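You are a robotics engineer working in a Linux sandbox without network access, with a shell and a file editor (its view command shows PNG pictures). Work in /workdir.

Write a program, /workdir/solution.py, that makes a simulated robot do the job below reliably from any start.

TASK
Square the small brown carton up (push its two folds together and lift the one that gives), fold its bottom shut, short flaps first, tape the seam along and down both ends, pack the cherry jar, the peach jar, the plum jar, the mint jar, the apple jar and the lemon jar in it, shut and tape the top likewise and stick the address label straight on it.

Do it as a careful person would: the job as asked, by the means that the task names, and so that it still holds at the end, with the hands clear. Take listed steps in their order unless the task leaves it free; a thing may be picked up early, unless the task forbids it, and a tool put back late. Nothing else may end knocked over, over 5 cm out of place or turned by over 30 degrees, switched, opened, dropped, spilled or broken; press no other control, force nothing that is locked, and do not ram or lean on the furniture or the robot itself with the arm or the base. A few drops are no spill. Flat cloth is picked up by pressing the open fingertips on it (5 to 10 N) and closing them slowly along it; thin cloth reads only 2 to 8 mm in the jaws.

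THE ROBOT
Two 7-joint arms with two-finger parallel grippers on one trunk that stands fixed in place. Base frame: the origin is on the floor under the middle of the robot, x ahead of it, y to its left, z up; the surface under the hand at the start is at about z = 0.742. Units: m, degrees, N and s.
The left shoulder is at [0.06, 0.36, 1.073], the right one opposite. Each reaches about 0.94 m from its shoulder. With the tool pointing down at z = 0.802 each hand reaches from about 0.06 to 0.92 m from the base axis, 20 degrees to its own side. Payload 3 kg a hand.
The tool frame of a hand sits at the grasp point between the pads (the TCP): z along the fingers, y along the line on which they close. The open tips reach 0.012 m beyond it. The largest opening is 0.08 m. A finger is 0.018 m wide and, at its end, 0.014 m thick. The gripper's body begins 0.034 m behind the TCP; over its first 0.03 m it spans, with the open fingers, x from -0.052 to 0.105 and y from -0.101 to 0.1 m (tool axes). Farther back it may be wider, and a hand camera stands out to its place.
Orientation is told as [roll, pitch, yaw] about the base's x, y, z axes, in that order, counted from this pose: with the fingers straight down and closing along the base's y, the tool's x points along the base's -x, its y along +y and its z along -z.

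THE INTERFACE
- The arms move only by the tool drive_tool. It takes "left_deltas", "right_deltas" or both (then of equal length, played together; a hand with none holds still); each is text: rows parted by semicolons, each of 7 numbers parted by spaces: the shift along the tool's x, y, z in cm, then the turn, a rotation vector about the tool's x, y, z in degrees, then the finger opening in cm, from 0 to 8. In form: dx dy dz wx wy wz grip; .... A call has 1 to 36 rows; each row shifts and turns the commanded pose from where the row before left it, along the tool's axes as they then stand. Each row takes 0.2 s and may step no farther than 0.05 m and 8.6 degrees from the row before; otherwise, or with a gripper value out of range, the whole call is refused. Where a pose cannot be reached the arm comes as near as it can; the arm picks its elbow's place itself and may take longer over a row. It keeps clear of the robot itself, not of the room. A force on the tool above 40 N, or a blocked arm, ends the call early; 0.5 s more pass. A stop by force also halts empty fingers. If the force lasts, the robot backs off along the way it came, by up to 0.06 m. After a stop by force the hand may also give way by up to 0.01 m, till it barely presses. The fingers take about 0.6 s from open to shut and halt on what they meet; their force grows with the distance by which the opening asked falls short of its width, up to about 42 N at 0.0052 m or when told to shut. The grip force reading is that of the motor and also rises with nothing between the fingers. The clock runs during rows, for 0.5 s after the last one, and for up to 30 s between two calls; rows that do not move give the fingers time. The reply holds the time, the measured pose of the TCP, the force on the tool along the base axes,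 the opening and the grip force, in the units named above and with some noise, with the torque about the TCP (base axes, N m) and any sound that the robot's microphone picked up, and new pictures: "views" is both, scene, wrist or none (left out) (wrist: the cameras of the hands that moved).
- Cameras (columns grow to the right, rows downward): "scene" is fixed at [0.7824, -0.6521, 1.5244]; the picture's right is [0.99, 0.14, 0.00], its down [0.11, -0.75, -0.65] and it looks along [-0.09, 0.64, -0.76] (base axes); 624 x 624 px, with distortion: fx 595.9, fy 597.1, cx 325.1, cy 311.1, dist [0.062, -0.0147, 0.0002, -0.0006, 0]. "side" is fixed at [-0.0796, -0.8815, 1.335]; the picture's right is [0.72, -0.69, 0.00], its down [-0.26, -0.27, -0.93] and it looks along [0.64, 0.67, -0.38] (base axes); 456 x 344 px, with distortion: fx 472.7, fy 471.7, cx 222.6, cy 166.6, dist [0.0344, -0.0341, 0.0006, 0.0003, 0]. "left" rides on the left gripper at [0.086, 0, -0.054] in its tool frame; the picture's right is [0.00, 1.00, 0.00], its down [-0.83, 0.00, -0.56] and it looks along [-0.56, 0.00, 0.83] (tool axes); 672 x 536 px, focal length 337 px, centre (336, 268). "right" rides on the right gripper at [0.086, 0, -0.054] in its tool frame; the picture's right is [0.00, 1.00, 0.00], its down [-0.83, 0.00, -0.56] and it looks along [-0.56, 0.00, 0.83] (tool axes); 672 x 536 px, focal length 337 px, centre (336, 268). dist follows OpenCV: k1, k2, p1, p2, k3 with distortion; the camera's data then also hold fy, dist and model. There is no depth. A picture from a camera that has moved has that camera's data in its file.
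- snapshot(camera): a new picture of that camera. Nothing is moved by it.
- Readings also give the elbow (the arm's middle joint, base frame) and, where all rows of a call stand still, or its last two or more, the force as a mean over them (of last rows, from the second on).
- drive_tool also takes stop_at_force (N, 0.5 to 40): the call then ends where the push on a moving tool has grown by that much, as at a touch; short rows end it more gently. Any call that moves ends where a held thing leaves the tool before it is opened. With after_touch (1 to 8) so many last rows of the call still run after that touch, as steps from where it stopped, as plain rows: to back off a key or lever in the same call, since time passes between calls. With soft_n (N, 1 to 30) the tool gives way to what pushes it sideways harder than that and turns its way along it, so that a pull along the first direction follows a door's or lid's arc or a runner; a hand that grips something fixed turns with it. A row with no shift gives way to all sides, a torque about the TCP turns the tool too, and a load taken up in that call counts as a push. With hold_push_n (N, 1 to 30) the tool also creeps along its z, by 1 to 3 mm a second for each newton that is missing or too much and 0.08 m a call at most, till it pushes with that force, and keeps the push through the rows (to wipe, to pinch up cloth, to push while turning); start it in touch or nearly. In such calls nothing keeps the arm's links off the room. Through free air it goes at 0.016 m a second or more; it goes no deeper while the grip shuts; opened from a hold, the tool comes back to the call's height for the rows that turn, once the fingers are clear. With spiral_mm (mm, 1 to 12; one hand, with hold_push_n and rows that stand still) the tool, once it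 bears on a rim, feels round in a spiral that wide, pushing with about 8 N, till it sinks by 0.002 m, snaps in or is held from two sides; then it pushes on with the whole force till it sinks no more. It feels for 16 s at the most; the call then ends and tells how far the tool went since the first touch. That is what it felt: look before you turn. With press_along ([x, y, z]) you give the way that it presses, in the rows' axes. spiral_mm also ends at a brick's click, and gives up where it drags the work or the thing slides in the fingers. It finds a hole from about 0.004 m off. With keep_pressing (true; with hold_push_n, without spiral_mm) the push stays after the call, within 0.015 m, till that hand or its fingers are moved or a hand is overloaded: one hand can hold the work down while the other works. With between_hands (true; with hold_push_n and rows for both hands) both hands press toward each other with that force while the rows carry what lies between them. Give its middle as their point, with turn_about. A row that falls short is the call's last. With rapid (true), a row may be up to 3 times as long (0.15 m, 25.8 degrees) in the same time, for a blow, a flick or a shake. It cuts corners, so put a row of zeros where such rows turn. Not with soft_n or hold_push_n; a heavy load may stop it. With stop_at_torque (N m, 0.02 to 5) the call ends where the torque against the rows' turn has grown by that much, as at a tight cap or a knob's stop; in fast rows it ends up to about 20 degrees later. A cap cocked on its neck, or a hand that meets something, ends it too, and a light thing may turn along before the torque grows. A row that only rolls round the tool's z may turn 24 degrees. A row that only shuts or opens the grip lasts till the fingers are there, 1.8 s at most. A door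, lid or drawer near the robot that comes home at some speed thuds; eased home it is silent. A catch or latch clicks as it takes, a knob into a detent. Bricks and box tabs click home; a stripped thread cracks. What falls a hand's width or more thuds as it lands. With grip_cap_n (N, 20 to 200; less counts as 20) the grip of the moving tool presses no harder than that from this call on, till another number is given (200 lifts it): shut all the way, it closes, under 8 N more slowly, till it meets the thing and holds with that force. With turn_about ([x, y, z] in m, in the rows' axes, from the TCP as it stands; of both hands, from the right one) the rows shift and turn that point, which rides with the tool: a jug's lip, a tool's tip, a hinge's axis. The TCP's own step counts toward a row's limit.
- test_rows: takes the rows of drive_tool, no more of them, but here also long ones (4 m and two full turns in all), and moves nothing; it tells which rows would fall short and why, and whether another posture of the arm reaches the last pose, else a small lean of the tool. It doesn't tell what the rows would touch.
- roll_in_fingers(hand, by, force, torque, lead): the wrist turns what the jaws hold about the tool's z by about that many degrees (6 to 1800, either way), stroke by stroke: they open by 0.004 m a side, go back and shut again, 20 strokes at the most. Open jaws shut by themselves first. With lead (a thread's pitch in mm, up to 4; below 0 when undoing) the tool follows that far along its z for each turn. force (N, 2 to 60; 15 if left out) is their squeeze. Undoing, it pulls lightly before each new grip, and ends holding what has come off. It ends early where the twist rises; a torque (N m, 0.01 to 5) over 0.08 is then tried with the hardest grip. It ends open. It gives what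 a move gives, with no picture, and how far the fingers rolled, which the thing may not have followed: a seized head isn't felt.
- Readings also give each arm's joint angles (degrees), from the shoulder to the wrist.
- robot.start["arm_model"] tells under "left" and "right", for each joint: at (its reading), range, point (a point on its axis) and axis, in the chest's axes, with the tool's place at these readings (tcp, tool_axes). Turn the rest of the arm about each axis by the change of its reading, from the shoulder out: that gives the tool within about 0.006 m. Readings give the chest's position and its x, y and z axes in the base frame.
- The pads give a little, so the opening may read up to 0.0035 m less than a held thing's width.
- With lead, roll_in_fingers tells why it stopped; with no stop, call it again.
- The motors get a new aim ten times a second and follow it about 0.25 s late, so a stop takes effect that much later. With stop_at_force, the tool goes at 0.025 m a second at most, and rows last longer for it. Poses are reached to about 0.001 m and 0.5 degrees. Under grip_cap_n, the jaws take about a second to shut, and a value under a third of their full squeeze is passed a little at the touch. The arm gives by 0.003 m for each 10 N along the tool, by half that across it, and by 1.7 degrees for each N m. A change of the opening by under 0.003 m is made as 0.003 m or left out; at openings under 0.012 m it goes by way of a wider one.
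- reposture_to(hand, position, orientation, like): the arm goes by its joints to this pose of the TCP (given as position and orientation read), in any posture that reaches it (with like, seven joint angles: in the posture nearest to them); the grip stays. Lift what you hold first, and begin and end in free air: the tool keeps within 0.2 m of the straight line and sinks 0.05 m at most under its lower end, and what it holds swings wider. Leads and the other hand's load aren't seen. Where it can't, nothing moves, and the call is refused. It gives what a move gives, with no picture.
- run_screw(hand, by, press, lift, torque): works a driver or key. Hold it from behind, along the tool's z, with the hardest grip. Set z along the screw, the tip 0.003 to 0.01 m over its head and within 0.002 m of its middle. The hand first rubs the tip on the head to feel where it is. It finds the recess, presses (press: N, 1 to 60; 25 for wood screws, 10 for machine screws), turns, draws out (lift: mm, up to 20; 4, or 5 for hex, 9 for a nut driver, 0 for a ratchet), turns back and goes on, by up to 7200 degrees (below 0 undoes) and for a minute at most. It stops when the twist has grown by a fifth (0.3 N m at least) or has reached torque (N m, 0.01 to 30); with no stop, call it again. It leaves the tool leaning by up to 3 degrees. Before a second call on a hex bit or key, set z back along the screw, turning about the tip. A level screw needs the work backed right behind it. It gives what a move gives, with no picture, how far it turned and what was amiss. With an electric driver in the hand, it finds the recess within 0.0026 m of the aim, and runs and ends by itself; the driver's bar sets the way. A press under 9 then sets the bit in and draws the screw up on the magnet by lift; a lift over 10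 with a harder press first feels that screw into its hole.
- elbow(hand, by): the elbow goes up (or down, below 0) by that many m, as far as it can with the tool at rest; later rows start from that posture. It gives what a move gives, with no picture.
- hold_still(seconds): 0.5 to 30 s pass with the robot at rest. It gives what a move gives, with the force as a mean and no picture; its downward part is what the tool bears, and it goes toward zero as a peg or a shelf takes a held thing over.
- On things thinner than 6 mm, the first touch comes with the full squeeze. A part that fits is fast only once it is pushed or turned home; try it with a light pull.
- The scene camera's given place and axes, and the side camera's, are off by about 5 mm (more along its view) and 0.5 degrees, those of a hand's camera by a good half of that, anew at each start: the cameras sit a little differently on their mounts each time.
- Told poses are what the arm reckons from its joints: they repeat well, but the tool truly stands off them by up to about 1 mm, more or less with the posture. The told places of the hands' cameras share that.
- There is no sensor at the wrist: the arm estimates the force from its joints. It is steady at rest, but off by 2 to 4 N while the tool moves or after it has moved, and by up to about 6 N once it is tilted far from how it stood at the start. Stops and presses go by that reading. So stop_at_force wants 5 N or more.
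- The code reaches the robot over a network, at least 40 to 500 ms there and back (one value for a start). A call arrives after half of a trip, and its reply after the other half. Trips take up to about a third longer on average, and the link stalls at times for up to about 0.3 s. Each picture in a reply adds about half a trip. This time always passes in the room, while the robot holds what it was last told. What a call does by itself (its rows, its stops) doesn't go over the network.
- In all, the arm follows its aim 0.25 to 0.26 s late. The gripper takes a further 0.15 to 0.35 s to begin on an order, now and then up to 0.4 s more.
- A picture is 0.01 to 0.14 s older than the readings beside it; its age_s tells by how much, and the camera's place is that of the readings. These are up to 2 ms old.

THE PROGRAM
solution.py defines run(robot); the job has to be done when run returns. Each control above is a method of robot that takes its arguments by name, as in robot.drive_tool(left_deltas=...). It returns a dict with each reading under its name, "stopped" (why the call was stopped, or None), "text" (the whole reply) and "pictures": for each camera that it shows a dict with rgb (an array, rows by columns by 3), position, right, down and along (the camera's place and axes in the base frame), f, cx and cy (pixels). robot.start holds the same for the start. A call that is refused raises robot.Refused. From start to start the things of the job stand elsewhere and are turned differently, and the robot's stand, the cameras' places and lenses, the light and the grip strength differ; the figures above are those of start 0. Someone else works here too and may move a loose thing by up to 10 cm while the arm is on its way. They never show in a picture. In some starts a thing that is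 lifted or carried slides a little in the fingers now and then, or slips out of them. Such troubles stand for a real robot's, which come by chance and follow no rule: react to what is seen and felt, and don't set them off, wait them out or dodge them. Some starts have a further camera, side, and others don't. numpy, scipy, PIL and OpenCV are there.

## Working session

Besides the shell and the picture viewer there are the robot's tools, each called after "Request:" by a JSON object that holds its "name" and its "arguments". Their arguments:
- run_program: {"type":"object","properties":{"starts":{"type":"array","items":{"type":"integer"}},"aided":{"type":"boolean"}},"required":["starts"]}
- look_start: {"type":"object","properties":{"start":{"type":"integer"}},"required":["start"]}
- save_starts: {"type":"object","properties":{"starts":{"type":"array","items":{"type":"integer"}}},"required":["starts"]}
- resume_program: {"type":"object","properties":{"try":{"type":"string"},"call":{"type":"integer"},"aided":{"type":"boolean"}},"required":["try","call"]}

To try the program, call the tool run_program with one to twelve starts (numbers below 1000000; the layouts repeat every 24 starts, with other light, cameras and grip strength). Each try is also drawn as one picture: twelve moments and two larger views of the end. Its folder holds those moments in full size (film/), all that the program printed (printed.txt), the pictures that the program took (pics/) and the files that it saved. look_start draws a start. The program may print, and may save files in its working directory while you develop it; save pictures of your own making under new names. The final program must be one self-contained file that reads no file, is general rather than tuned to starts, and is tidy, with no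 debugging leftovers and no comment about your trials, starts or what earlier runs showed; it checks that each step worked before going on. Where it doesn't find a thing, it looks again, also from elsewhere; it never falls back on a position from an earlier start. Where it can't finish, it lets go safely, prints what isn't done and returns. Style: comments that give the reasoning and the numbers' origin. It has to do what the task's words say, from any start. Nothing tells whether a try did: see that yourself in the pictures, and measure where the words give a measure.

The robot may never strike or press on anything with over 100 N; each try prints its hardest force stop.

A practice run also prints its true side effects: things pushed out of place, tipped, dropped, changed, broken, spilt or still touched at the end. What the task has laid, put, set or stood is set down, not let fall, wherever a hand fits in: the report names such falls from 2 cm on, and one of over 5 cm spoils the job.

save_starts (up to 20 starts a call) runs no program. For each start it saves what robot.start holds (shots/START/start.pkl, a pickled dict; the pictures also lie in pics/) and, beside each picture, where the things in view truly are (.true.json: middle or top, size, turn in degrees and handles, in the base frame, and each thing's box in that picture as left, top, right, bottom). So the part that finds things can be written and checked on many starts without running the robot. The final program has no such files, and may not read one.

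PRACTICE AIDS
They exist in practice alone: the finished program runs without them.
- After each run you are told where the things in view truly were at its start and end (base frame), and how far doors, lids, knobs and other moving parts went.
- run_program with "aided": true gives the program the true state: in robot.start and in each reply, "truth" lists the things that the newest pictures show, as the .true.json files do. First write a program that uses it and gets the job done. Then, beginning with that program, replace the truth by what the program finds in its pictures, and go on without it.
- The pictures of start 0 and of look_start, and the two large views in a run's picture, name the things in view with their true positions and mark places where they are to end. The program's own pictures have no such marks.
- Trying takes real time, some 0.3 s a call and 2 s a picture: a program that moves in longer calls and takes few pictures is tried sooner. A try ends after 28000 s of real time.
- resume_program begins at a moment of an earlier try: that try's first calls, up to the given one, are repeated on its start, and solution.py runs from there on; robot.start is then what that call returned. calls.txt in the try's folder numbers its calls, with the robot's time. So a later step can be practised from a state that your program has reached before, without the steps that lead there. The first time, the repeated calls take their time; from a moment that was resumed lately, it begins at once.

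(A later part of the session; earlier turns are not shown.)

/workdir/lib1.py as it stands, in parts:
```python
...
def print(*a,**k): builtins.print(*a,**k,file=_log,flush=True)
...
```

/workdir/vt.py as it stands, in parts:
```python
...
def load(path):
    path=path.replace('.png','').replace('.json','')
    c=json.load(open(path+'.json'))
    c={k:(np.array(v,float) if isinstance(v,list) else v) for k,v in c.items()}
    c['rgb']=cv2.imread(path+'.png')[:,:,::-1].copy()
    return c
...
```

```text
truly, at the start (base frame, m): small brown carton middle [0.66, 0.186, 0.744], turned -74.0 degrees; cherry jar middle [0.614, 0.363, 0.77], turned -24.0 degrees; small brown carton inside top [0.622, 0.175, 0.82], turned -74.0 degrees; peach jar middle [0.691, 0.346, 0.77], turned -88.0 degrees; plum jar middle [0.783, 0.356, 0.77], turned 14.0 degrees; mint jar middle [0.609, -0.121, 0.77], turned -52.0 degrees; apple jar middle [0.671, -0.212, 0.77], turned 102.0 degrees; lemon jar middle [0.767, -0.12, 0.77], turned 71.0 degrees; address label middle [0.871, -0.216, 0.817], turned -63.0 degrees; small brown carton right bottom flap middle [0.632, -0.009, 0.746], turned to -0.0 degrees (shut 90.0, open 0.0); small brown carton back bottom flap middle [0.62, 0.018, 0.753], turned to 0.0 degrees (shut 90.0, open 0.0); small brown carton left wall middle [0.651, 0.215, 0.75], turned to 2.0 degrees (shut 90.0, open 0.0); small brown carton left bottom flap middle [0.574, 0.193, 0.75], turned to 0.0 degrees (shut 90.0, open 0.0); small brown carton left top flap middle [0.728, 0.237, 0.75], turned to 0.0 degrees (shut 90.0, open 0.0); small brown carton front bottom flap middle [0.579, 0.163, 0.744], turned to 0.0 degrees (shut 90.0, open 0.0); small brown carton right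 wall middle [0.709, 0.012, 0.746], turned to 2.0 degrees (shut 90.0, open 0.0)
truly, at the end (base frame, m): small brown carton middle [0.638, -0.047, 0.789], turned -161.0 degrees; cherry jar middle [0.622, -0.001, 0.773], turned -54.0 degrees; small brown carton inside top [0.613, 0.025, 0.75], turned -161.0 degrees; peach jar middle [0.603, 0.05, 0.773], turned -118.0 degrees; plum jar middle [0.644, 0.089, 0.777], turned 31.0 degrees; mint jar middle [0.663, 0.026, 0.777], turned 4.0 degrees; lemon jar middle [0.56, 0.022, 0.777], turned -108.0 degrees; address label middle [0.625, -0.006, 0.837], turned -70.0 degrees; red tape gun middle [0.74, 0.484, 0.771], turned 1.0 degrees; small brown carton back wall middle [0.587, 0.098, 0.789], turned to 90.2 degrees (shut 90.0, open 0.0); small brown carton back top flap middle [0.6, 0.062, 0.835], turned to 90.2 degrees (shut 90.0, open 0.0); small brown carton front top flap middle [0.626, -0.011, 0.835], turned to 90.2 degrees (shut 90.0, open 0.0); small brown carton right top flap middle [0.548, 0.003, 0.831], turned to 89.9 degrees (shut 90.0, open 0.0); small brown carton right wall middle [0.512, -0.01, 0.789], turned to 89.8 degrees (shut 90.0, open 0.0)
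truly, parts that move: small brown carton right bottom flap turns from 90 (shut) to 0 (open) degrees: -0 at the start, -0 to 108.8 on the way, 89.7 at the end; small brown carton back bottom flap turns from 90 (shut) to 0 (open) degrees: 0 at the start, -150.6 to 90.3 on the way, 90 at the end; small brown carton left wall turns from 90 (shut) to 0 (open) degrees: 2 at the start, 2 to 135 on the way, 89.8 at the end; small brown carton left bottom flap turns from 90 (shut) to 0 (open) degrees: 0 at the start, 0 to 110.8 on the way, 89.7 at the end; small brown carton left top flap turns from 90 (shut) to 0 (open) degrees: 0 at the start, -1 to 102.4 on the way, 89.9 at the end; small brown carton front bottom flap turns from 90 (shut) to 0 (open) degrees: 0 at the start, -148.6 to 90.3 on the way, 90 at the end; small brown carton right wall turns from 90 (shut) to 0 (open) degrees: 2 at the start, 2 to 135 on the way, 89.8 at the end; small brown carton front top flap turns from 90 (shut) to 0 (open) degrees: 0 at the start, -149.1 to 90.3 on the way, 90.2 at the end
The carton is packed, taped and labelled.

start 227: the program ran to its end; ended at 1036 s after 546 calls; force stops 0; side effects: none; picture: runs/123_start227/film.png
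truly, at the start (base frame, m): small brown carton middle [0.71, 0.195, 0.744], turned -90.0 degrees; cherry jar middle [0.626, 0.359, 0.77], turned -3.0 degrees; small brown carton inside top [0.67, 0.195, 0.82], turned -90.0 degrees; peach jar middle [0.705, 0.349, 0.77], turned -135.0 degrees; plum jar middle [0.828, 0.361, 0.77], turned 126.0 degrees; mint jar middle [0.587, -0.128, 0.77], turned -178.0 degrees; apple jar middle [0.792, -0.093, 0.77], turned -66.0 degrees; lemon jar middle [0.622, -0.194, 0.77], turned -3.0 degrees; address label middle [0.76, -0.245, 0.817], turned -90.0 degrees; small brown carton right bottom flap middle [0.63, 0.015, 0.746], turned to -0.0 degrees (shut 90.0, open 0.0); small brown carton left bottom flap middle [0.63, 0.225, 0.75], turned to 0.0 degrees (shut 90.0, open 0.0); small brown carton back bottom flap middle [0.626, 0.045, 0.753], turned to 0.0 degrees (shut 90.0, open 0.0); label feeder middle [0.786, -0.245, 0.779], turned -90.0 degrees; small brown carton left wall middle [0.71, 0.225, 0.75], turned to 2.0 degrees (shut 90.0, open 0.0); small brown carton front bottom flap middle [0.626, 0.195, 0.744], turned to 0.0 degrees (shut 90.0, open 0.0); red tape gun middle [0.759, 0.499, 0.771], turned 10.0 degrees
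truly, at the end (base frame, m): small brown carton middle [0.637, -0.035, 0.789], turned -160.0 degrees; cherry jar middle [0.62, 0.011, 0.773], turned -100.0 degrees; small brown carton inside top [0.61, 0.037, 0.75], turned -160.0 degrees; peach jar middle [0.599, 0.062, 0.773], turned -164.0 degrees; plum jar middle [0.638, 0.102, 0.777], turned 145.0 degrees; mint jar middle [0.661, 0.041, 0.777], turned -150.0 degrees; apple jar middle [0.581, -0.026, 0.777], turned 60.0 degrees; lemon jar middle [0.56, 0.035, 0.777], turned 84.0 degrees; address label middle [0.623, 0.005, 0.837], turned -70.0 degrees; label feeder middle [0.786, -0.245, 0.779], turned -90.0 degrees; red tape gun middle [0.762, 0.499, 0.771], turned 9.0 degrees; small brown carton back wall middle [0.583, 0.109, 0.789], turned to 90.5 degrees (shut 90.0, open 0.0); small brown carton back top flap middle [0.596, 0.073, 0.835], turned to 90.2 degrees (shut 90.0, open 0.0); small brown carton front top flap middle [0.624, 0.001, 0.835], turned to 90.2 degrees (shut 90.0, open 0.0); small brown carton right top flap middle [0.545, 0.014, 0.831], turned to 89.9 degrees (shut 90.0, open 0.0); small brown carton right wall middle [0.51, 0.0, 0.789], turned to 89.5 degrees (shut 90.0, open 0.0)
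truly, parts that move: small brown carton right bottom flap turns from 90 (shut) to 0 (open) degrees: -0 at the start, -0 to 108.2 on the way, 89.7 at the end; small brown carton left bottom flap turns from 90 (shut) to 0 (open) degrees: 0 at the start, 0 to 109.6 on the way, 89.7 at the end; small brown carton back bottom flap turns from 90 (shut) to 0 (open) degrees: 0 at the start, -150.4 to 90.3 on the way, 90 at the end; small brown carton left wall turns from 90 (shut) to 0 (open) degrees: 2 at the start, 2 to 135 on the way, 89.5 at the end; small brown carton front bottom flap turns from 90 (shut) to 0 (open) degrees: 0 at the start, -148 to 90.3 on the way, 90 at the end; small brown carton left top flap turns from 90 (shut) to 0 (open) degrees: 0 at the start, -1.3 to 101.8 on the way, 89.9 at the end; small brown carton right wall turns from 90 (shut) to 0 (open) degrees: 2 at the start, 2 to 135 on the way, 89.5 at the end; small brown carton right top flap turns from 90 (shut) to 0 (open) degrees: -0 at the start, -0 to 103.2 on the way, 89.9 at the end
The carton is packed, taped and labelled.

start 228: the program ran to its end; ended at 1136 s after 516 calls; force stops 0; side effects: none; picture: runs/123_start228/film.png
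truly, at the start (base frame, m): cherry jar middle [0.606, 0.359, 0.77], turned 115.0 degrees; small brown carton inside top [0.678, 0.165, 0.82], turned -108.0 degrees; peach jar middle [0.714, 0.365, 0.77], turned -82.0 degrees; plum jar middle [0.813, 0.378, 0.77], turned 78.0 degrees; mint jar middle [0.613, -0.116, 0.77], turned 126.0 degrees; apple jar middle [0.906, -0.151, 0.77], turned 88.0 degrees; lemon jar middle [0.654, -0.233, 0.77], turned -142.0 degrees; address label middle [0.741, -0.209, 0.817], turned -93.0 degrees; label feeder middle [0.767, -0.211, 0.779], turned -93.0 degrees; small brown carton right wall middle [0.66, -0.019, 0.746], turned to 2.0 degrees (shut 90.0, open 0.0); small brown carton right bottom flap middle [0.584, 0.006, 0.746], turned to -0.0 degrees (shut 90.0, open 0.0); small brown carton back wall middle [0.67, 0.01, 0.753], turned to 178.0 degrees (shut 90.0, open 0.0); small brown carton right top flap middle [0.736, -0.043, 0.746], turned to -0.0 degrees (shut 90.0, open 0.0); small brown carton back bottom flap middle [0.59, 0.036, 0.753], turned to 0.0 degrees (shut 90.0, open 0.0); small brown carton back top flap middle [0.749, -0.016, 0.753], turned to 0.0 degrees (shut 90.0, open 0.0)
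truly, at the end (base frame, m): small brown carton middle [0.656, 0.009, 0.789], turned -157.0 degrees; cherry jar middle [0.639, 0.055, 0.773], turned 125.0 degrees; small brown carton inside top [0.626, 0.08, 0.75], turned -157.0 degrees; peach jar middle [0.618, 0.105, 0.773], turned -19.0 degrees; mint jar middle [0.68, 0.085, 0.777], turned 109.0 degrees; apple jar middle [0.602, 0.015, 0.777], turned 101.0 degrees; lemon jar middle [0.577, 0.075, 0.777], turned 48.0 degrees; address label middle [0.64, 0.048, 0.837], turned -67.0 degrees; label feeder middle [0.767, -0.211, 0.779], turned -93.0 degrees; small brown carton back wall middle [0.596, 0.15, 0.789], turned to 90.4 degrees (shut 90.0, open 0.0); small brown carton back top flap middle [0.611, 0.115, 0.835], turned to 90.1 degrees (shut 90.0, open 0.0); small brown carton right top flap middle [0.562, 0.053, 0.831], turned to 89.8 degrees (shut 90.0, open 0.0); small brown carton front top flap middle [0.641, 0.044, 0.835], turned to 90.1 degrees (shut 90.0, open 0.0); red tape gun middle [0.811, 0.526, 0.771], turned 15.0 degrees; small brown carton right wall middle [0.527, 0.039, 0.789], turned to 89.6 degrees (shut 90.0, open 0.0)
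truly, parts that move: small brown carton right wall turns from 90 (shut) to 0 (open) degrees: 2 at the start, 2 to 135 on the way, 89.6 at the end; small brown carton right bottom flap turns from 90 (shut) to 0 (open) degrees: -0 at the start, -0 to 110.9 on the way, 89.7 at the end; small brown carton back wall turns from 90 (shut) to 0 (open) degrees: 178 at the start, 45 to 178 on the way, 90.4 at the end; small brown carton right top flap turns from 90 (shut) to 0 (open) degrees: -0 at the start, -0 to 104.2 on the way, 89.8 at the end; small brown carton back bottom flap turns from 90 (shut) to 0 (open) degrees: 0 at the start, -150.9 to 90.3 on the way, 90 at the end; small brown carton back top flap turns from 90 (shut) to 0 (open) degrees: 0 at the start, -149.2 to 90.3 on the way, 90.1 at the end; small brown carton left bottom flap turns from 90 (shut) to 0 (open) degrees: 0 at the start, 0 to 108.5 on the way, 89.7 at the end; small brown carton left wall turns from 90 (shut) to 0 (open) degrees: 2 at the start, 2 to 135 on the way, 89.6 at the end
The carton is packed, taped and labelled.

start 229: the program ran to its end; ended at 983 s after 505 calls; force stops 0; side effects: none; picture: runs/123_start229/film.png
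truly, at the start (base frame, m): small brown carton middle [0.701, 0.035, 0.744], turned -79.0 degrees; cherry jar middle [0.632, 0.225, 0.77], turned 98.0 degrees; small brown carton inside top [0.663, 0.028, 0.82], turned -79.0 degrees; peach jar middle [0.735, 0.199, 0.77], turned -99.0 degrees; plum jar middle [0.849, 0.212, 0.77], turned -92.0 degrees; mint jar middle [0.652, -0.318, 0.77], turned 21.0 degrees; apple jar middle [0.614, -0.409, 0.77], turned -122.0 degrees; lemon jar middle [0.577, -0.25, 0.77], turned -69.0 degrees; address label middle [0.846, -0.38, 0.817], turned -102.0 degrees; small brown carton back bottom flap middle [0.648, -0.128, 0.753], turned to 0.0 degrees (shut 90.0, open 0.0); small brown carton right bottom flap middle [0.658, -0.157, 0.746], turned to -0.0 degrees (shut 90.0, open 0.0); small brown carton right wall middle [0.736, -0.141, 0.746], turned to 2.0 degrees (shut 90.0, open 0.0); small brown carton back wall middle [0.73, -0.112, 0.753], turned to 178.0 degrees (shut 90.0, open 0.0); small brown carton left bottom flap middle [0.617, 0.05, 0.75], turned to 0.0 degrees (shut 90.0, open 0.0); small brown carton front bottom flap middle [0.619, 0.019, 0.744], turned to 0.0 degrees (shut 90.0, open 0.0); small brown carton left wall middle [0.696, 0.065, 0.75], turned to 2.0 degrees (shut 90.0, open 0.0)
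truly, at the end (base frame, m): small brown carton middle [0.65, -0.041, 0.789], turned -158.0 degrees; cherry jar middle [0.63, 0.003, 0.773], turned 114.0 degrees; small brown carton inside top [0.621, 0.03, 0.75], turned -158.0 degrees; plum jar middle [0.649, 0.093, 0.777], turned 33.0 degrees; mint jar middle [0.673, 0.034, 0.777], turned 40.0 degrees; apple jar middle [0.589, -0.038, 0.777], turned 81.0 degrees; lemon jar middle [0.568, 0.023, 0.777], turned 106.0 degrees; address label middle [0.636, 0.0, 0.837], turned -68.0 degrees; small brown carton back top flap middle [0.605, 0.066, 0.835], turned to 90.1 degrees (shut 90.0, open 0.0); small brown carton back wall middle [0.59, 0.101, 0.789], turned to 90.5 degrees (shut 90.0, open 0.0); small brown carton left top flap middle [0.684, 0.056, 0.831], turned to 89.8 degrees (shut 90.0, open 0.0); small brown carton right top flap middle [0.556, 0.004, 0.831], turned to 89.8 degrees (shut 90.0, open 0.0); small brown carton front top flap middle [0.635, -0.005, 0.835], turned to 90.1 degrees (shut 90.0, open 0.0); small brown carton back bottom flap middle [0.605, 0.066, 0.744], turned to 90.0 degrees (shut 90.0, open 0.0); small brown carton left wall middle [0.719, 0.071, 0.789], turned to 89.5 degrees (shut 90.0, open 0.0); small brown carton right wall middle [0.521, -0.011, 0.789], turned to 89.5 degrees (shut 90.0, open 0.0)
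truly, parts that move: small brown carton back bottom flap turns from 90 (shut) to 0 (open) degrees: 0 at the start, -153.9 to 90.3 on the way, 90 at the end; small brown carton right bottom flap turns from 90 (shut) to 0 (open) degrees: -0 at the start, -0 to 109.4 on the way, 89.7 at the end; small brown carton right wall turns from 90 (shut) to 0 (open) degrees: 2 at the start, 2 to 135 on the way, 89.5 at the end; small brown carton back wall turns from 90 (shut) to 0 (open) degrees: 178 at the start, 45 to 178 on the way, 90.5 at the end; small brown carton left bottom flap turns from 90 (shut) to 0 (open) degrees: 0 at the start, 0 to 108.6 on the way, 89.7 at the end; small brown carton front bottom flap turns from 90 (shut) to 0 (open) degrees: 0 at the start, -144.4 to 90.3 on the way, 90 at the end; small brown carton left wall turns from 90 (shut) to 0 (open) degrees: 2 at the start, 2 to 135 on the way, 89.5 at the end; small brown carton left top flap turns from 90 (shut) to 0 (open) degrees: 0 at the start, -1.3 to 104.1 on the way, 89.8 at the end
The carton is packed, taped and labelled.

start 230: the program ran to its end; ended at 1005 s after 527 calls; force stops 0; side effects: none; picture: runs/123_start230/film.png
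truly, at the start (base frame, m): small brown carton middle [0.635, 0.198, 0.744], turned -80.0 degrees; cherry jar middle [0.614, 0.364, 0.77], turned 38.0 degrees; small brown carton inside top [0.596, 0.191, 0.82], turned -80.0 degrees; peach jar middle [0.7, 0.363, 0.77], turned -178.0 degrees; plum jar middle [0.795, 0.378, 0.77], turned -17.0 degrees; mint jar middle [0.678, -0.116, 0.77], turned -1.0 degrees; apple jar middle [0.596, -0.196, 0.77], turned -48.0 degrees; lemon jar middle [0.893, -0.171, 0.77], turned 74.0 degrees; address label middle [0.744, -0.228, 0.817], turned -95.0 degrees; small brown carton right bottom flap middle [0.587, 0.007, 0.746], turned to -0.0 degrees (shut 90.0, open 0.0); small brown carton back bottom flap middle [0.578, 0.036, 0.753], turned to 0.0 degrees (shut 90.0, open 0.0); small brown carton left wall middle [0.63, 0.228, 0.75], turned to 2.0 degrees (shut 90.0, open 0.0); small brown carton left bottom flap middle [0.551, 0.214, 0.75], turned to 0.0 degrees (shut 90.0, open 0.0); small brown carton left top flap middle [0.709, 0.241, 0.75], turned to 0.0 degrees (shut 90.0, open 0.0); small brown carton front bottom flap middle [0.553, 0.184, 0.744], turned to 0.0 degrees (shut 90.0, open 0.0); small brown carton right wall middle [0.666, 0.02, 0.746], turned to 2.0 degrees (shut 90.0, open 0.0)
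truly, at the end (base frame, m): small brown carton middle [0.642, -0.014, 0.789], turned -160.0 degrees; cherry jar middle [0.621, 0.033, 0.773], turned -15.0 degrees; small brown carton inside top [0.615, 0.058, 0.75], turned -160.0 degrees; peach jar middle [0.603, 0.084, 0.773], turned 174.0 degrees; plum jar middle [0.639, 0.119, 0.777], turned -36.0 degrees; mint jar middle [0.664, 0.06, 0.777], turned 43.0 degrees; apple jar middle [0.583, -0.006, 0.777], turned 100.0 degrees; lemon jar middle [0.563, 0.055, 0.777], turned 141.0 degrees; address label middle [0.628, 0.026, 0.837], turned -68.0 degrees; label feeder middle [0.77, -0.23, 0.779], turned -95.0 degrees; small brown carton back wall middle [0.587, 0.13, 0.789], turned to 90.4 degrees (shut 90.0, open 0.0); small brown carton back top flap middle [0.601, 0.094, 0.835], turned to 90.2 degrees (shut 90.0, open 0.0); red tape gun middle [0.798, 0.502, 0.771], turned -3.0 degrees; small brown carton right top flap middle [0.55, 0.034, 0.831], turned to 89.9 degrees (shut 90.0, open 0.0); small brown carton front top flap middle [0.628, 0.022, 0.835], turned to 90.2 degrees (shut 90.0, open 0.0); small brown carton right wall middle [0.514, 0.02, 0.789], turned to 89.6 degrees (shut 90.0, open 0.0)
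truly, parts that move: small brown carton right bottom flap turns from 90 (shut) to 0 (open) degrees: -0 at the start, -0 to 109.5 on the way, 89.7 at the end; small brown carton back bottom flap turns from 90 (shut) to 0 (open) degrees: 0 at the start, -147.9 to 90.3 on the way, 90 at the end; small brown carton left wall turns from 90 (shut) to 0 (open) degrees: 2 at the start, 2 to 135 on the way, 89.6 at the end; small brown carton left bottom flap turns from 90 (shut) to 0 (open) degrees: 0 at the start, 0 to 110.5 on the way, 89.7 at the end; small brown carton left top flap turns from 90 (shut) to 0 (open) degrees: 0 at the start, -0.9 to 103.3 on the way, 89.9 at the end; small brown carton front bottom flap turns from 90 (shut) to 0 (open) degrees: 0 at the start, -149.1 to 90.3 on the way, 90 at the end; small brown carton right wall turns from 90 (shut) to 0 (open) degrees: 2 at the start, 2 to 135 on the way, 89.6 at the end; small brown carton front top flap turns from 90 (shut) to 0 (open) degrees: 0 at the start, -148.3 to 90.3 on the way, 90.2 at the end
The carton is packed, taped and labelled.

start 231: the program ran to its end; ended at 1145 s after 550 calls; force stops 0; side effects: none; picture: runs/123_start231/film.png
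truly, at the start (base frame, m): small brown carton middle [0.716, 0.075, 0.744], turned -98.0 degrees; cherry jar middle [0.644, 0.244, 0.77], turned -100.0 degrees; small brown carton inside top [0.677, 0.08, 0.82], turned -98.0 degrees; peach jar middle [0.715, 0.25, 0.77], turned -105.0 degrees; plum jar middle [0.807, 0.245, 0.77], turned -125.0 degrees; mint jar middle [0.658, -0.206, 0.77], turned 28.0 degrees; apple jar middle [0.616, -0.326, 0.77], turned 69.0 degrees; lemon jar middle [0.793, -0.223, 0.77], turned -15.0 degrees; address label middle [0.76, -0.345, 0.817], turned -90.0 degrees; small brown carton left bottom flap middle [0.642, 0.116, 0.75], turned to 0.0 degrees (shut 90.0, open 0.0); small brown carton right bottom flap middle [0.611, -0.092, 0.746], turned to -0.0 degrees (shut 90.0, open 0.0); small brown carton back bottom flap middle [0.612, -0.062, 0.753], turned to 0.0 degrees (shut 90.0, open 0.0); small brown carton left wall middle [0.721, 0.104, 0.75], turned to 2.0 degrees (shut 90.0, open 0.0); small brown carton front bottom flap middle [0.633, 0.087, 0.744], turned to 0.0 degrees (shut 90.0, open 0.0); small brown carton right wall middle [0.691, -0.104, 0.746], turned to 2.0 degrees (shut 90.0, open 0.0); small brown carton back wall middle [0.695, -0.074, 0.753], turned to 178.0 degrees (shut 90.0, open 0.0)
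truly, at the end (base frame, m): small brown carton middle [0.649, -0.047, 0.789], turned -158.0 degrees; cherry jar middle [0.627, 0.001, 0.773], turned -79.0 degrees; small brown carton inside top [0.62, 0.024, 0.75], turned -158.0 degrees; peach jar middle [0.606, 0.051, 0.773], turned -123.0 degrees; plum jar middle [0.644, 0.09, 0.777], turned -56.0 degrees; mint jar middle [0.67, 0.031, 0.777], turned 14.0 degrees; apple jar middle [0.59, -0.04, 0.777], turned -94.0 degrees; lemon jar middle [0.566, 0.02, 0.777], turned 174.0 degrees; address label middle [0.633, -0.007, 0.837], turned -67.0 degrees; label feeder middle [0.786, -0.345, 0.779], turned -90.0 degrees; small brown carton back top flap middle [0.604, 0.059, 0.835], turned to 90.2 degrees (shut 90.0, open 0.0); small brown carton back wall middle [0.589, 0.095, 0.789], turned to 90.8 degrees (shut 90.0, open 0.0); red tape gun middle [0.796, 0.404, 0.771], turned 13.0 degrees; small brown carton right top flap middle [0.555, -0.002, 0.831], turned to 89.9 degrees (shut 90.0, open 0.0); small brown carton left top flap middle [0.683, 0.05, 0.831], turned to 89.9 degrees (shut 90.0, open 0.0); small brown carton front top flap middle [0.635, -0.011, 0.835], turned to 90.2 degrees (shut 90.0, open 0.0)
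truly, parts that move: small brown carton left bottom flap turns from 90 (shut) to 0 (open) degrees: 0 at the start, 0 to 108.8 on the way, 89.7 at the end; small brown carton right bottom flap turns from 90 (shut) to 0 (open) degrees: -0 at the start, -0 to 108.3 on the way, 89.7 at the end; small brown carton back bottom flap turns from 90 (shut) to 0 (open) degrees: 0 at the start, -151.2 to 90.4 on the way, 90 at the end; small brown carton left wall turns from 90 (shut) to 0 (open) degrees: 2 at the start, 2 to 135 on the way, 89.2 at the end; small brown carton front bottom flap turns from 90 (shut) to 0 (open) degrees: 0 at the start, -148.5 to 90.3 on the way, 90 at the end; small brown carton right wall turns from 90 (shut) to 0 (open) degrees: 2 at the start, 2 to 135 on the way, 89.2 at the end; small brown carton back wall turns from 90 (shut) to 0 (open) degrees: 178 at the start, 45 to 178 on the way, 90.8 at the end; small brown carton left top flap turns from 90 (shut) to 0 (open) degrees: 0 at the start, -1.2 to 102.6 on the way, 89.9 at the end
The carton is packed, taped and labelled.

start 232: the program ran to its end; ended at 1012 s after 517 calls; force stops 0; side effects: none; picture: runs/123_start232/film.png
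truly, at the start (base frame, m): small brown carton middle [0.662, 0.195, 0.744], turned -73.0 degrees; cherry jar middle [0.611, 0.385, 0.77], turned -68.0 degrees; small brown carton inside top [0.624, 0.184, 0.82], turned -73.0 degrees; peach jar middle [0.686, 0.35, 0.77], turned -83.0 degrees; plum jar middle [0.812, 0.409, 0.77], turned -103.0 degrees; mint jar middle [0.704, -0.116, 0.77], turned -131.0 degrees; apple jar middle [0.601, -0.138, 0.77], turned 55.0 degrees; lemon jar middle [0.596, -0.259, 0.77], turned -133.0 degrees; address label middle [0.759, -0.227, 0.817], turned -88.0 degrees; small brown carton left bottom flap middle [0.576, 0.2, 0.75], turned to 0.0 degrees (shut 90.0, open 0.0); small brown carton left wall middle [0.653, 0.224, 0.75], turned to 2.0 degrees (shut 90.0, open 0.0); small brown carton front bottom flap middle [0.582, 0.171, 0.744], turned to 0.0 degrees (shut 90.0, open 0.0); small brown carton left top flap middle [0.729, 0.248, 0.75], turned to 0.0 degrees (shut 90.0, open 0.0); small brown carton front top flap middle [0.742, 0.22, 0.744], turned to 0.0 degrees (shut 90.0, open 0.0); small brown carton right bottom flap middle [0.639, 0.0, 0.746], turned to -0.0 degrees (shut 90.0, open 0.0); small brown carton back bottom flap middle [0.626, 0.027, 0.753], turned to 0.0 degrees (shut 90.0, open 0.0)
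truly, at the end (base frame, m): small brown carton middle [0.641, -0.014, 0.789], turned -160.0 degrees; small brown carton inside top [0.615, 0.058, 0.75], turned -160.0 degrees; peach jar middle [0.603, 0.083, 0.773], turned -113.0 degrees; plum jar middle [0.643, 0.123, 0.777], turned -147.0 degrees; mint jar middle [0.663, 0.06, 0.777], turned -73.0 degrees; apple jar middle [0.579, -0.006, 0.777], turned -171.0 degrees; lemon jar middle [0.557, 0.055, 0.777], turned 56.0 degrees; address label middle [0.63, 0.027, 0.837], turned -71.0 degrees; label feeder middle [0.785, -0.226, 0.779], turned -88.0 degrees; small brown carton back wall middle [0.587, 0.13, 0.789], turned to 90.9 degrees (shut 90.0, open 0.0); small brown carton back top flap middle [0.6, 0.094, 0.835], turned to 90.2 degrees (shut 90.0, open 0.0); red tape gun middle [0.771, 0.525, 0.771], turned -1.0 degrees; small brown carton front top flap middle [0.628, 0.022, 0.835], turned to 90.2 degrees (shut 90.0, open 0.0); small brown carton right top flap middle [0.549, 0.035, 0.831], turned to 89.8 degrees (shut 90.0, open 0.0); small brown carton right wall middle [0.513, 0.022, 0.789], turned to 89.1 degrees (shut 90.0, open 0.0)
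truly, parts that move: small brown carton left bottom flap turns from 90 (shut) to 0 (open) degrees: 0 at the start, 0 to 109.3 on the way, 89.7 at the end; small brown carton left wall turns from 90 (shut) to 0 (open) degrees: 2 at the start, 2 to 135 on the way, 89.1 at the end; small brown carton front bottom flap turns from 90 (shut) to 0 (open) degrees: 0 at the start, -148.3 to 90.3 on the way, 90 at the end; small brown carton left top flap turns from 90 (shut) to 0 (open) degrees: 0 at the start, -1.1 to 102.9 on the way, 89.8 at the end; small brown carton front top flap turns from 90 (shut) to 0 (open) degrees: 0 at the start, -148.7 to 90.3 on the way, 90.2 at the end; small brown carton right bottom flap turns from 90 (shut) to 0 (open) degrees: -0 at the start, -0 to 109.7 on the way, 89.7 at the end; small brown carton back bottom flap turns from 90 (shut) to 0 (open) degrees: 0 at the start, -149.7 to 90.3 on the way, 90 at the end; small brown carton right wall turns from 90 (shut) to 0 (open) degrees: 2 at the start, 2 to 135 on the way, 89.1 at the end
The carton is packed, taped and labelled.

start 233: the program ran to its end; ended at 991 s after 521 calls; force stops 0; side effects: none; picture: runs/123_start233/film.png
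truly, at the start (base frame, m): small brown carton middle [0.719, 0.103, 0.744], turned -98.0 degrees; cherry jar middle [0.639, 0.272, 0.77], turned -168.0 degrees; small brown carton inside top [0.679, 0.108, 0.82], turned -98.0 degrees; peach jar middle [0.741, 0.273, 0.77], turned -76.0 degrees; plum jar middle [0.837, 0.29, 0.77], turned -90.0 degrees; mint jar middle [0.673, -0.331, 0.77], turned 56.0 degrees; apple jar middle [0.716, -0.208, 0.77], turned -52.0 degrees; lemon jar middle [0.797, -0.214, 0.77], turned -20.0 degrees; address label middle [0.836, -0.332, 0.817], turned -91.0 degrees; small brown carton left bottom flap middle [0.643, 0.143, 0.75], turned to 0.0 degrees (shut 90.0, open 0.0); small brown carton front bottom flap middle [0.636, 0.114, 0.744], turned to 0.0 degrees (shut 90.0, open 0.0); small brown carton left wall middle [0.723, 0.133, 0.75], turned to 2.0 degrees (shut 90.0, open 0.0); red tape gun middle [0.815, 0.427, 0.771], turned 13.0 degrees; small brown carton left top flap middle [0.802, 0.122, 0.75], turned to 0.0 degrees (shut 90.0, open 0.0); small brown carton right bottom flap middle [0.615, -0.065, 0.746], turned to -0.0 degrees (shut 90.0, open 0.0); small brown carton front top flap middle [0.802, 0.091, 0.744], turned to 0.0 degrees (shut 90.0, open 0.0)
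truly, at the end (base frame, m): small brown carton middle [0.636, -0.045, 0.789], turned -160.0 degrees; cherry jar middle [0.62, 0.0, 0.773], turned -159.0 degrees; small brown carton inside top [0.61, 0.027, 0.75], turned -160.0 degrees; peach jar middle [0.6, 0.051, 0.773], turned -98.0 degrees; plum jar middle [0.641, 0.09, 0.777], turned -36.0 degrees; mint jar middle [0.663, 0.029, 0.777], turned 73.0 degrees; apple jar middle [0.576, -0.038, 0.777], turned 99.0 degrees; lemon jar middle [0.557, 0.023, 0.777], turned -168.0 degrees; address label middle [0.623, -0.005, 0.837], turned -70.0 degrees; small brown carton back top flap middle [0.596, 0.063, 0.835], turned to 90.2 degrees (shut 90.0, open 0.0); small brown carton back wall middle [0.583, 0.099, 0.789], turned to 90.3 degrees (shut 90.0, open 0.0); small brown carton left top flap middle [0.674, 0.051, 0.831], turned to 89.9 degrees (shut 90.0, open 0.0); small brown carton front top flap middle [0.623, -0.009, 0.835], turned to 90.2 degrees (shut 90.0, open 0.0); small brown carton right top flap middle [0.545, 0.004, 0.831], turned to 89.9 degrees (shut 90.0, open 0.0); red tape gun middle [0.818, 0.426, 0.771], turned 11.0 degrees; small brown carton right wall middle [0.509, -0.009, 0.789], turned to 89.7 degrees (shut 90.0, open 0.0)
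truly, parts that move: small brown carton left bottom flap turns from 90 (shut) to 0 (open) degrees: 0 at the start, 0 to 109.1 on the way, 89.7 at the end; small brown carton front bottom flap turns from 90 (shut) to 0 (open) degrees: 0 at the start, -148.2 to 90.3 on the way, 90 at the end; small brown carton left wall turns from 90 (shut) to 0 (open) degrees: 2 at the start, 2 to 135 on the way, 89.7 at the end; small brown carton left top flap turns from 90 (shut) to 0 (open) degrees: 0 at the start, -1.1 to 103.3 on the way, 89.9 at the end; small brown carton right bottom flap turns from 90 (shut) to 0 (open) degrees: -0 at the start, -0 to 109.3 on the way, 89.7 at the end; small brown carton front top flap turns from 90 (shut) to 0 (open) degrees: 0 at the start, -147.9 to 90.3 on the way, 90.2 at the end; small brown carton right wall turns from 90 (shut) to 0 (open) degrees: 2 at the start, 2 to 135 on the way, 89.7 at the end; small brown carton right top flap turns from 90 (shut) to 0 (open) degrees: -0 at the start, -0 to 103 on the way, 89.9 at the end
The carton is packed, taped and labelled.

start 234: the program ran to its end; ended at 1097 s after 572 calls; force stops 0; side effects: none; picture: runs/123_start234/film.png
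truly, at the start (base frame, m): cherry jar middle [0.604, 0.365, 0.77], turned 150.0 degrees; small brown carton inside top [0.67, 0.195, 0.82], turned -90.0 degrees; peach jar middle [0.727, 0.365, 0.77], turned -98.0 degrees; plum jar middle [0.809, 0.365, 0.77], turned -91.0 degrees; mint jar middle [0.887, -0.178, 0.77], turned 158.0 degrees; apple jar middle [0.645, -0.244, 0.77], turned 108.0 degrees; lemon jar middle [0.569, -0.163, 0.77], turned 123.0 degrees; address label middle [0.76, -0.245, 0.817], turned -90.0 degrees; label feeder middle [0.786, -0.245, 0.779], turned -90.0 degrees; small brown carton left bottom flap middle [0.63, 0.225, 0.75], turned to 0.0 degrees (shut 90.0, open 0.0); small brown carton right bottom flap middle [0.63, 0.015, 0.746], turned to -0.0 degrees (shut 90.0, open 0.0); small brown carton front bottom flap middle [0.626, 0.195, 0.744], turned to 0.0 degrees (shut 90.0, open 0.0); small brown carton left wall middle [0.71, 0.225, 0.75], turned to 2.0 degrees (shut 90.0, open 0.0); small brown carton back bottom flap middle [0.626, 0.045, 0.753], turned to 0.0 degrees (shut 90.0, open 0.0); small brown carton right wall middle [0.71, 0.014, 0.746], turned to 2.0 degrees (shut 90.0, open 0.0); small brown carton back wall middle [0.71, 0.045, 0.753], turned to 178.0 degrees (shut 90.0, open 0.0)
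truly, at the end (base frame, m): small brown carton middle [0.635, -0.037, 0.789], turned -160.0 degrees; cherry jar middle [0.617, 0.01, 0.773], turned 112.0 degrees; peach jar middle [0.597, 0.062, 0.773], turned -127.0 degrees; plum jar middle [0.636, 0.098, 0.777], turned -72.0 degrees; mint jar middle [0.661, 0.038, 0.777], turned 47.0 degrees; apple jar middle [0.58, -0.026, 0.777], turned -59.0 degrees; lemon jar middle [0.556, 0.034, 0.777], turned -59.0 degrees; address label middle [0.621, 0.004, 0.837], turned -70.0 degrees; label feeder middle [0.786, -0.245, 0.779], turned -90.0 degrees; small brown carton back wall middle [0.582, 0.108, 0.789], turned to 90.0 degrees (shut 90.0, open 0.0); red tape gun middle [0.772, 0.496, 0.771], turned 8.0 degrees; small brown carton back top flap middle [0.595, 0.072, 0.835], turned to 90.1 degrees (shut 90.0, open 0.0); small brown carton front top flap middle [0.622, -0.001, 0.835], turned to 90.2 degrees (shut 90.0, open 0.0); small brown carton right top flap middle [0.544, 0.012, 0.831], turned to 89.8 degrees (shut 90.0, open 0.0); small brown carton right wall middle [0.508, -0.001, 0.789], turned to 90.0 degrees (shut 90.0, open 0.0); small brown carton left top flap middle [0.673, 0.06, 0.831], turned to 89.8 degrees (shut 90.0, open 0.0)
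truly, parts that move: small brown carton left bottom flap turns from 90 (shut) to 0 (open) degrees: 0 at the start, 0 to 109.4 on the way, 89.7 at the end; small brown carton right bottom flap turns from 90 (shut) to 0 (open) degrees: -0 at the start, -0 to 109.8 on the way, 89.7 at the end; small brown carton front bottom flap turns from 90 (shut) to 0 (open) degrees: 0 at the start, -149.3 to 90.3 on the way, 90 at the end; small brown carton left wall turns from 90 (shut) to 0 (open) degrees: 2 at the start, 2 to 135 on the way, 90 at the end; small brown carton back bottom flap turns from 90 (shut) to 0 (open) degrees: 0 at the start, -149 to 90.3 on the way, 90 at the end; small brown carton right wall turns from 90 (shut) to 0 (open) degrees: 2 at the start, 2 to 135 on the way, 90 at the end; small brown carton back wall turns from 90 (shut) to 0 (open) degrees: 178 at the start, 45 to 178 on the way, 90 at the end; small brown carton left top flap turns from 90 (shut) to 0 (open) degrees: 0 at the start, -1.3 to 103.4 on the way, 89.8 at the end
The carton is packed, taped and labelled.
```

```bash
cd /workdir && cp solution.py final_123_ok.py; python3 - <<'E'
from PIL import Image
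import glob
out=Image.new('RGB',(4*336,3*268))
for k,s in enumerate(range(223,235)):
    fs=sorted(glob.glob(f'/workdir/runs/123_start{s}/pics/*_right.png'))
    m=Image.open(fs[-1]).convert('RGB').resize((336,268)); out.paste(m,(k%4*336,k//4*268))
out.save('/workdir/v/m.png')
E
```

```text
(no output)
```

View /workdir/v/m.png

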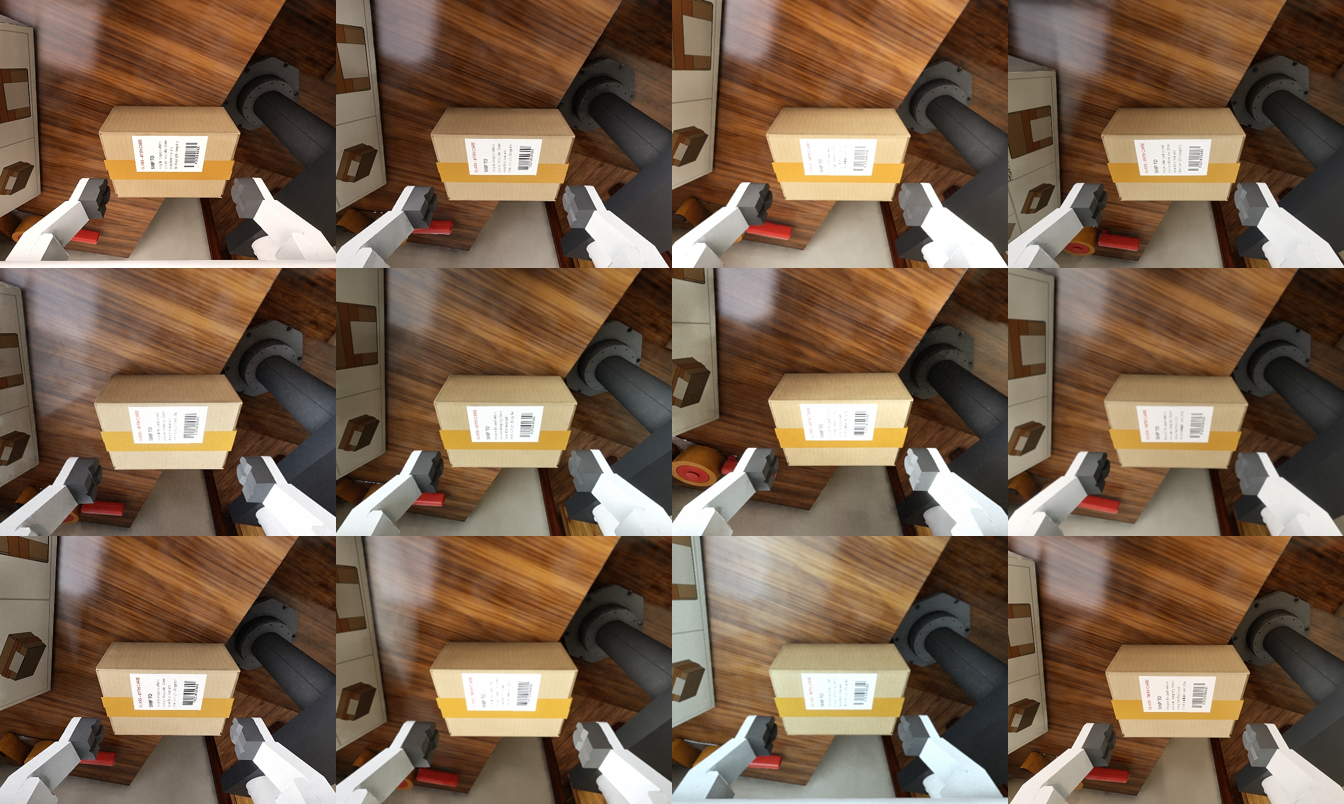

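View /workdir/runs/123_start231/film.png

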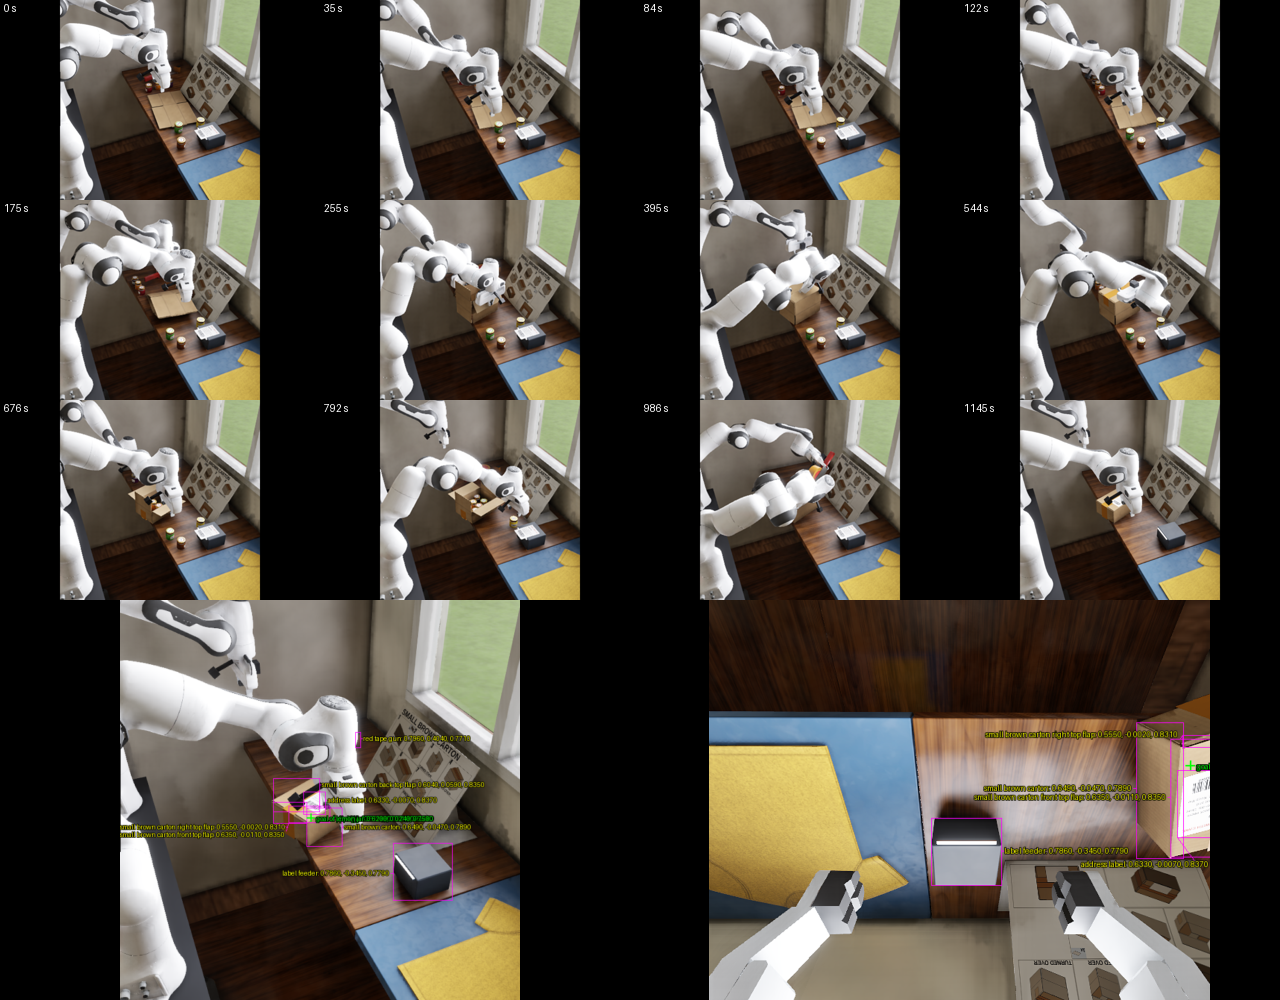

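```bash
cd /workdir && cat > v/slips.py <<'E'
# counts recovery looks in unaided runs from the camera places
import sys,glob,json,re,numpy as np
src=open('/workdir/solution.py').read(); ns={}; exec(src,ns); T=ns['TRANSIT']; GZ=ns['GUN_Z']
C=np.column_stack([(0,1,0),(-.827,0,-.563),(-.563,0,.827)])
for d in sorted(glob.glob('/workdir/runs/%s_start*'%sys.argv[1])):
    below,gun=[],[]
    for f in sorted(glob.glob(d+'/pics/*t.json')):
        n=int(f.split('/')[-1].split('_')[0])
        if n==0: continue
        c=json.load(open(f)); R=np.column_stack([c['right'],c['down'],c['along']])@np.linalg.inv(C); p=np.array(c['position'])-R@(0.086,0,-0.054)
        if R[2,2]<-0.999 and abs(p[2]-T-0.08)<0.0025: below.append('%d%s(%.2f,%.2f)'%(n,f.split('_')[-1][0],*p[:2]))
        if R[2,2]<-0.999 and abs(p[2]-GZ-0.21)<0.0025 and 'left' in f and p[1]>0.24 and p[0]>0.62: gun.append(n)
    print(d[-3:],'below',*below,'| gun',gun)
E
python3 v/slips.py 123; grep -n "^TRANSIT" solution.py; cmp solution.py final_123_ok.py && echo same
```

```text
223 below | gun [133, 149, 232, 234, 511, 514]
224 below | gun [179, 182, 442, 444]
225 below | gun [182, 184, 210, 212, 469, 471]
226 below | gun [97, 114, 197, 199, 462, 464]
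227 below | gun [133, 150, 232, 234, 489, 491]
228 below | gun [202, 204, 460, 462]
229 below | gun [177, 179, 441, 443]
230 below | gun [99, 117, 200, 202, 467, 470]
231 below 438r(0.75,-0.22) 440r(0.75,-0.22) | gun [201, 203, 229, 231, 500, 502]
232 below | gun [98, 115, 200, 202, 459, 461]
233 below | gun [198, 200, 459, 461]
234 below | gun [125, 142, 225, 227, 252, 254, 514, 516]
723:TRANSIT = TABLE + 0.19  # the TCP's height on its way: above the upright carton's open flaps
same
```

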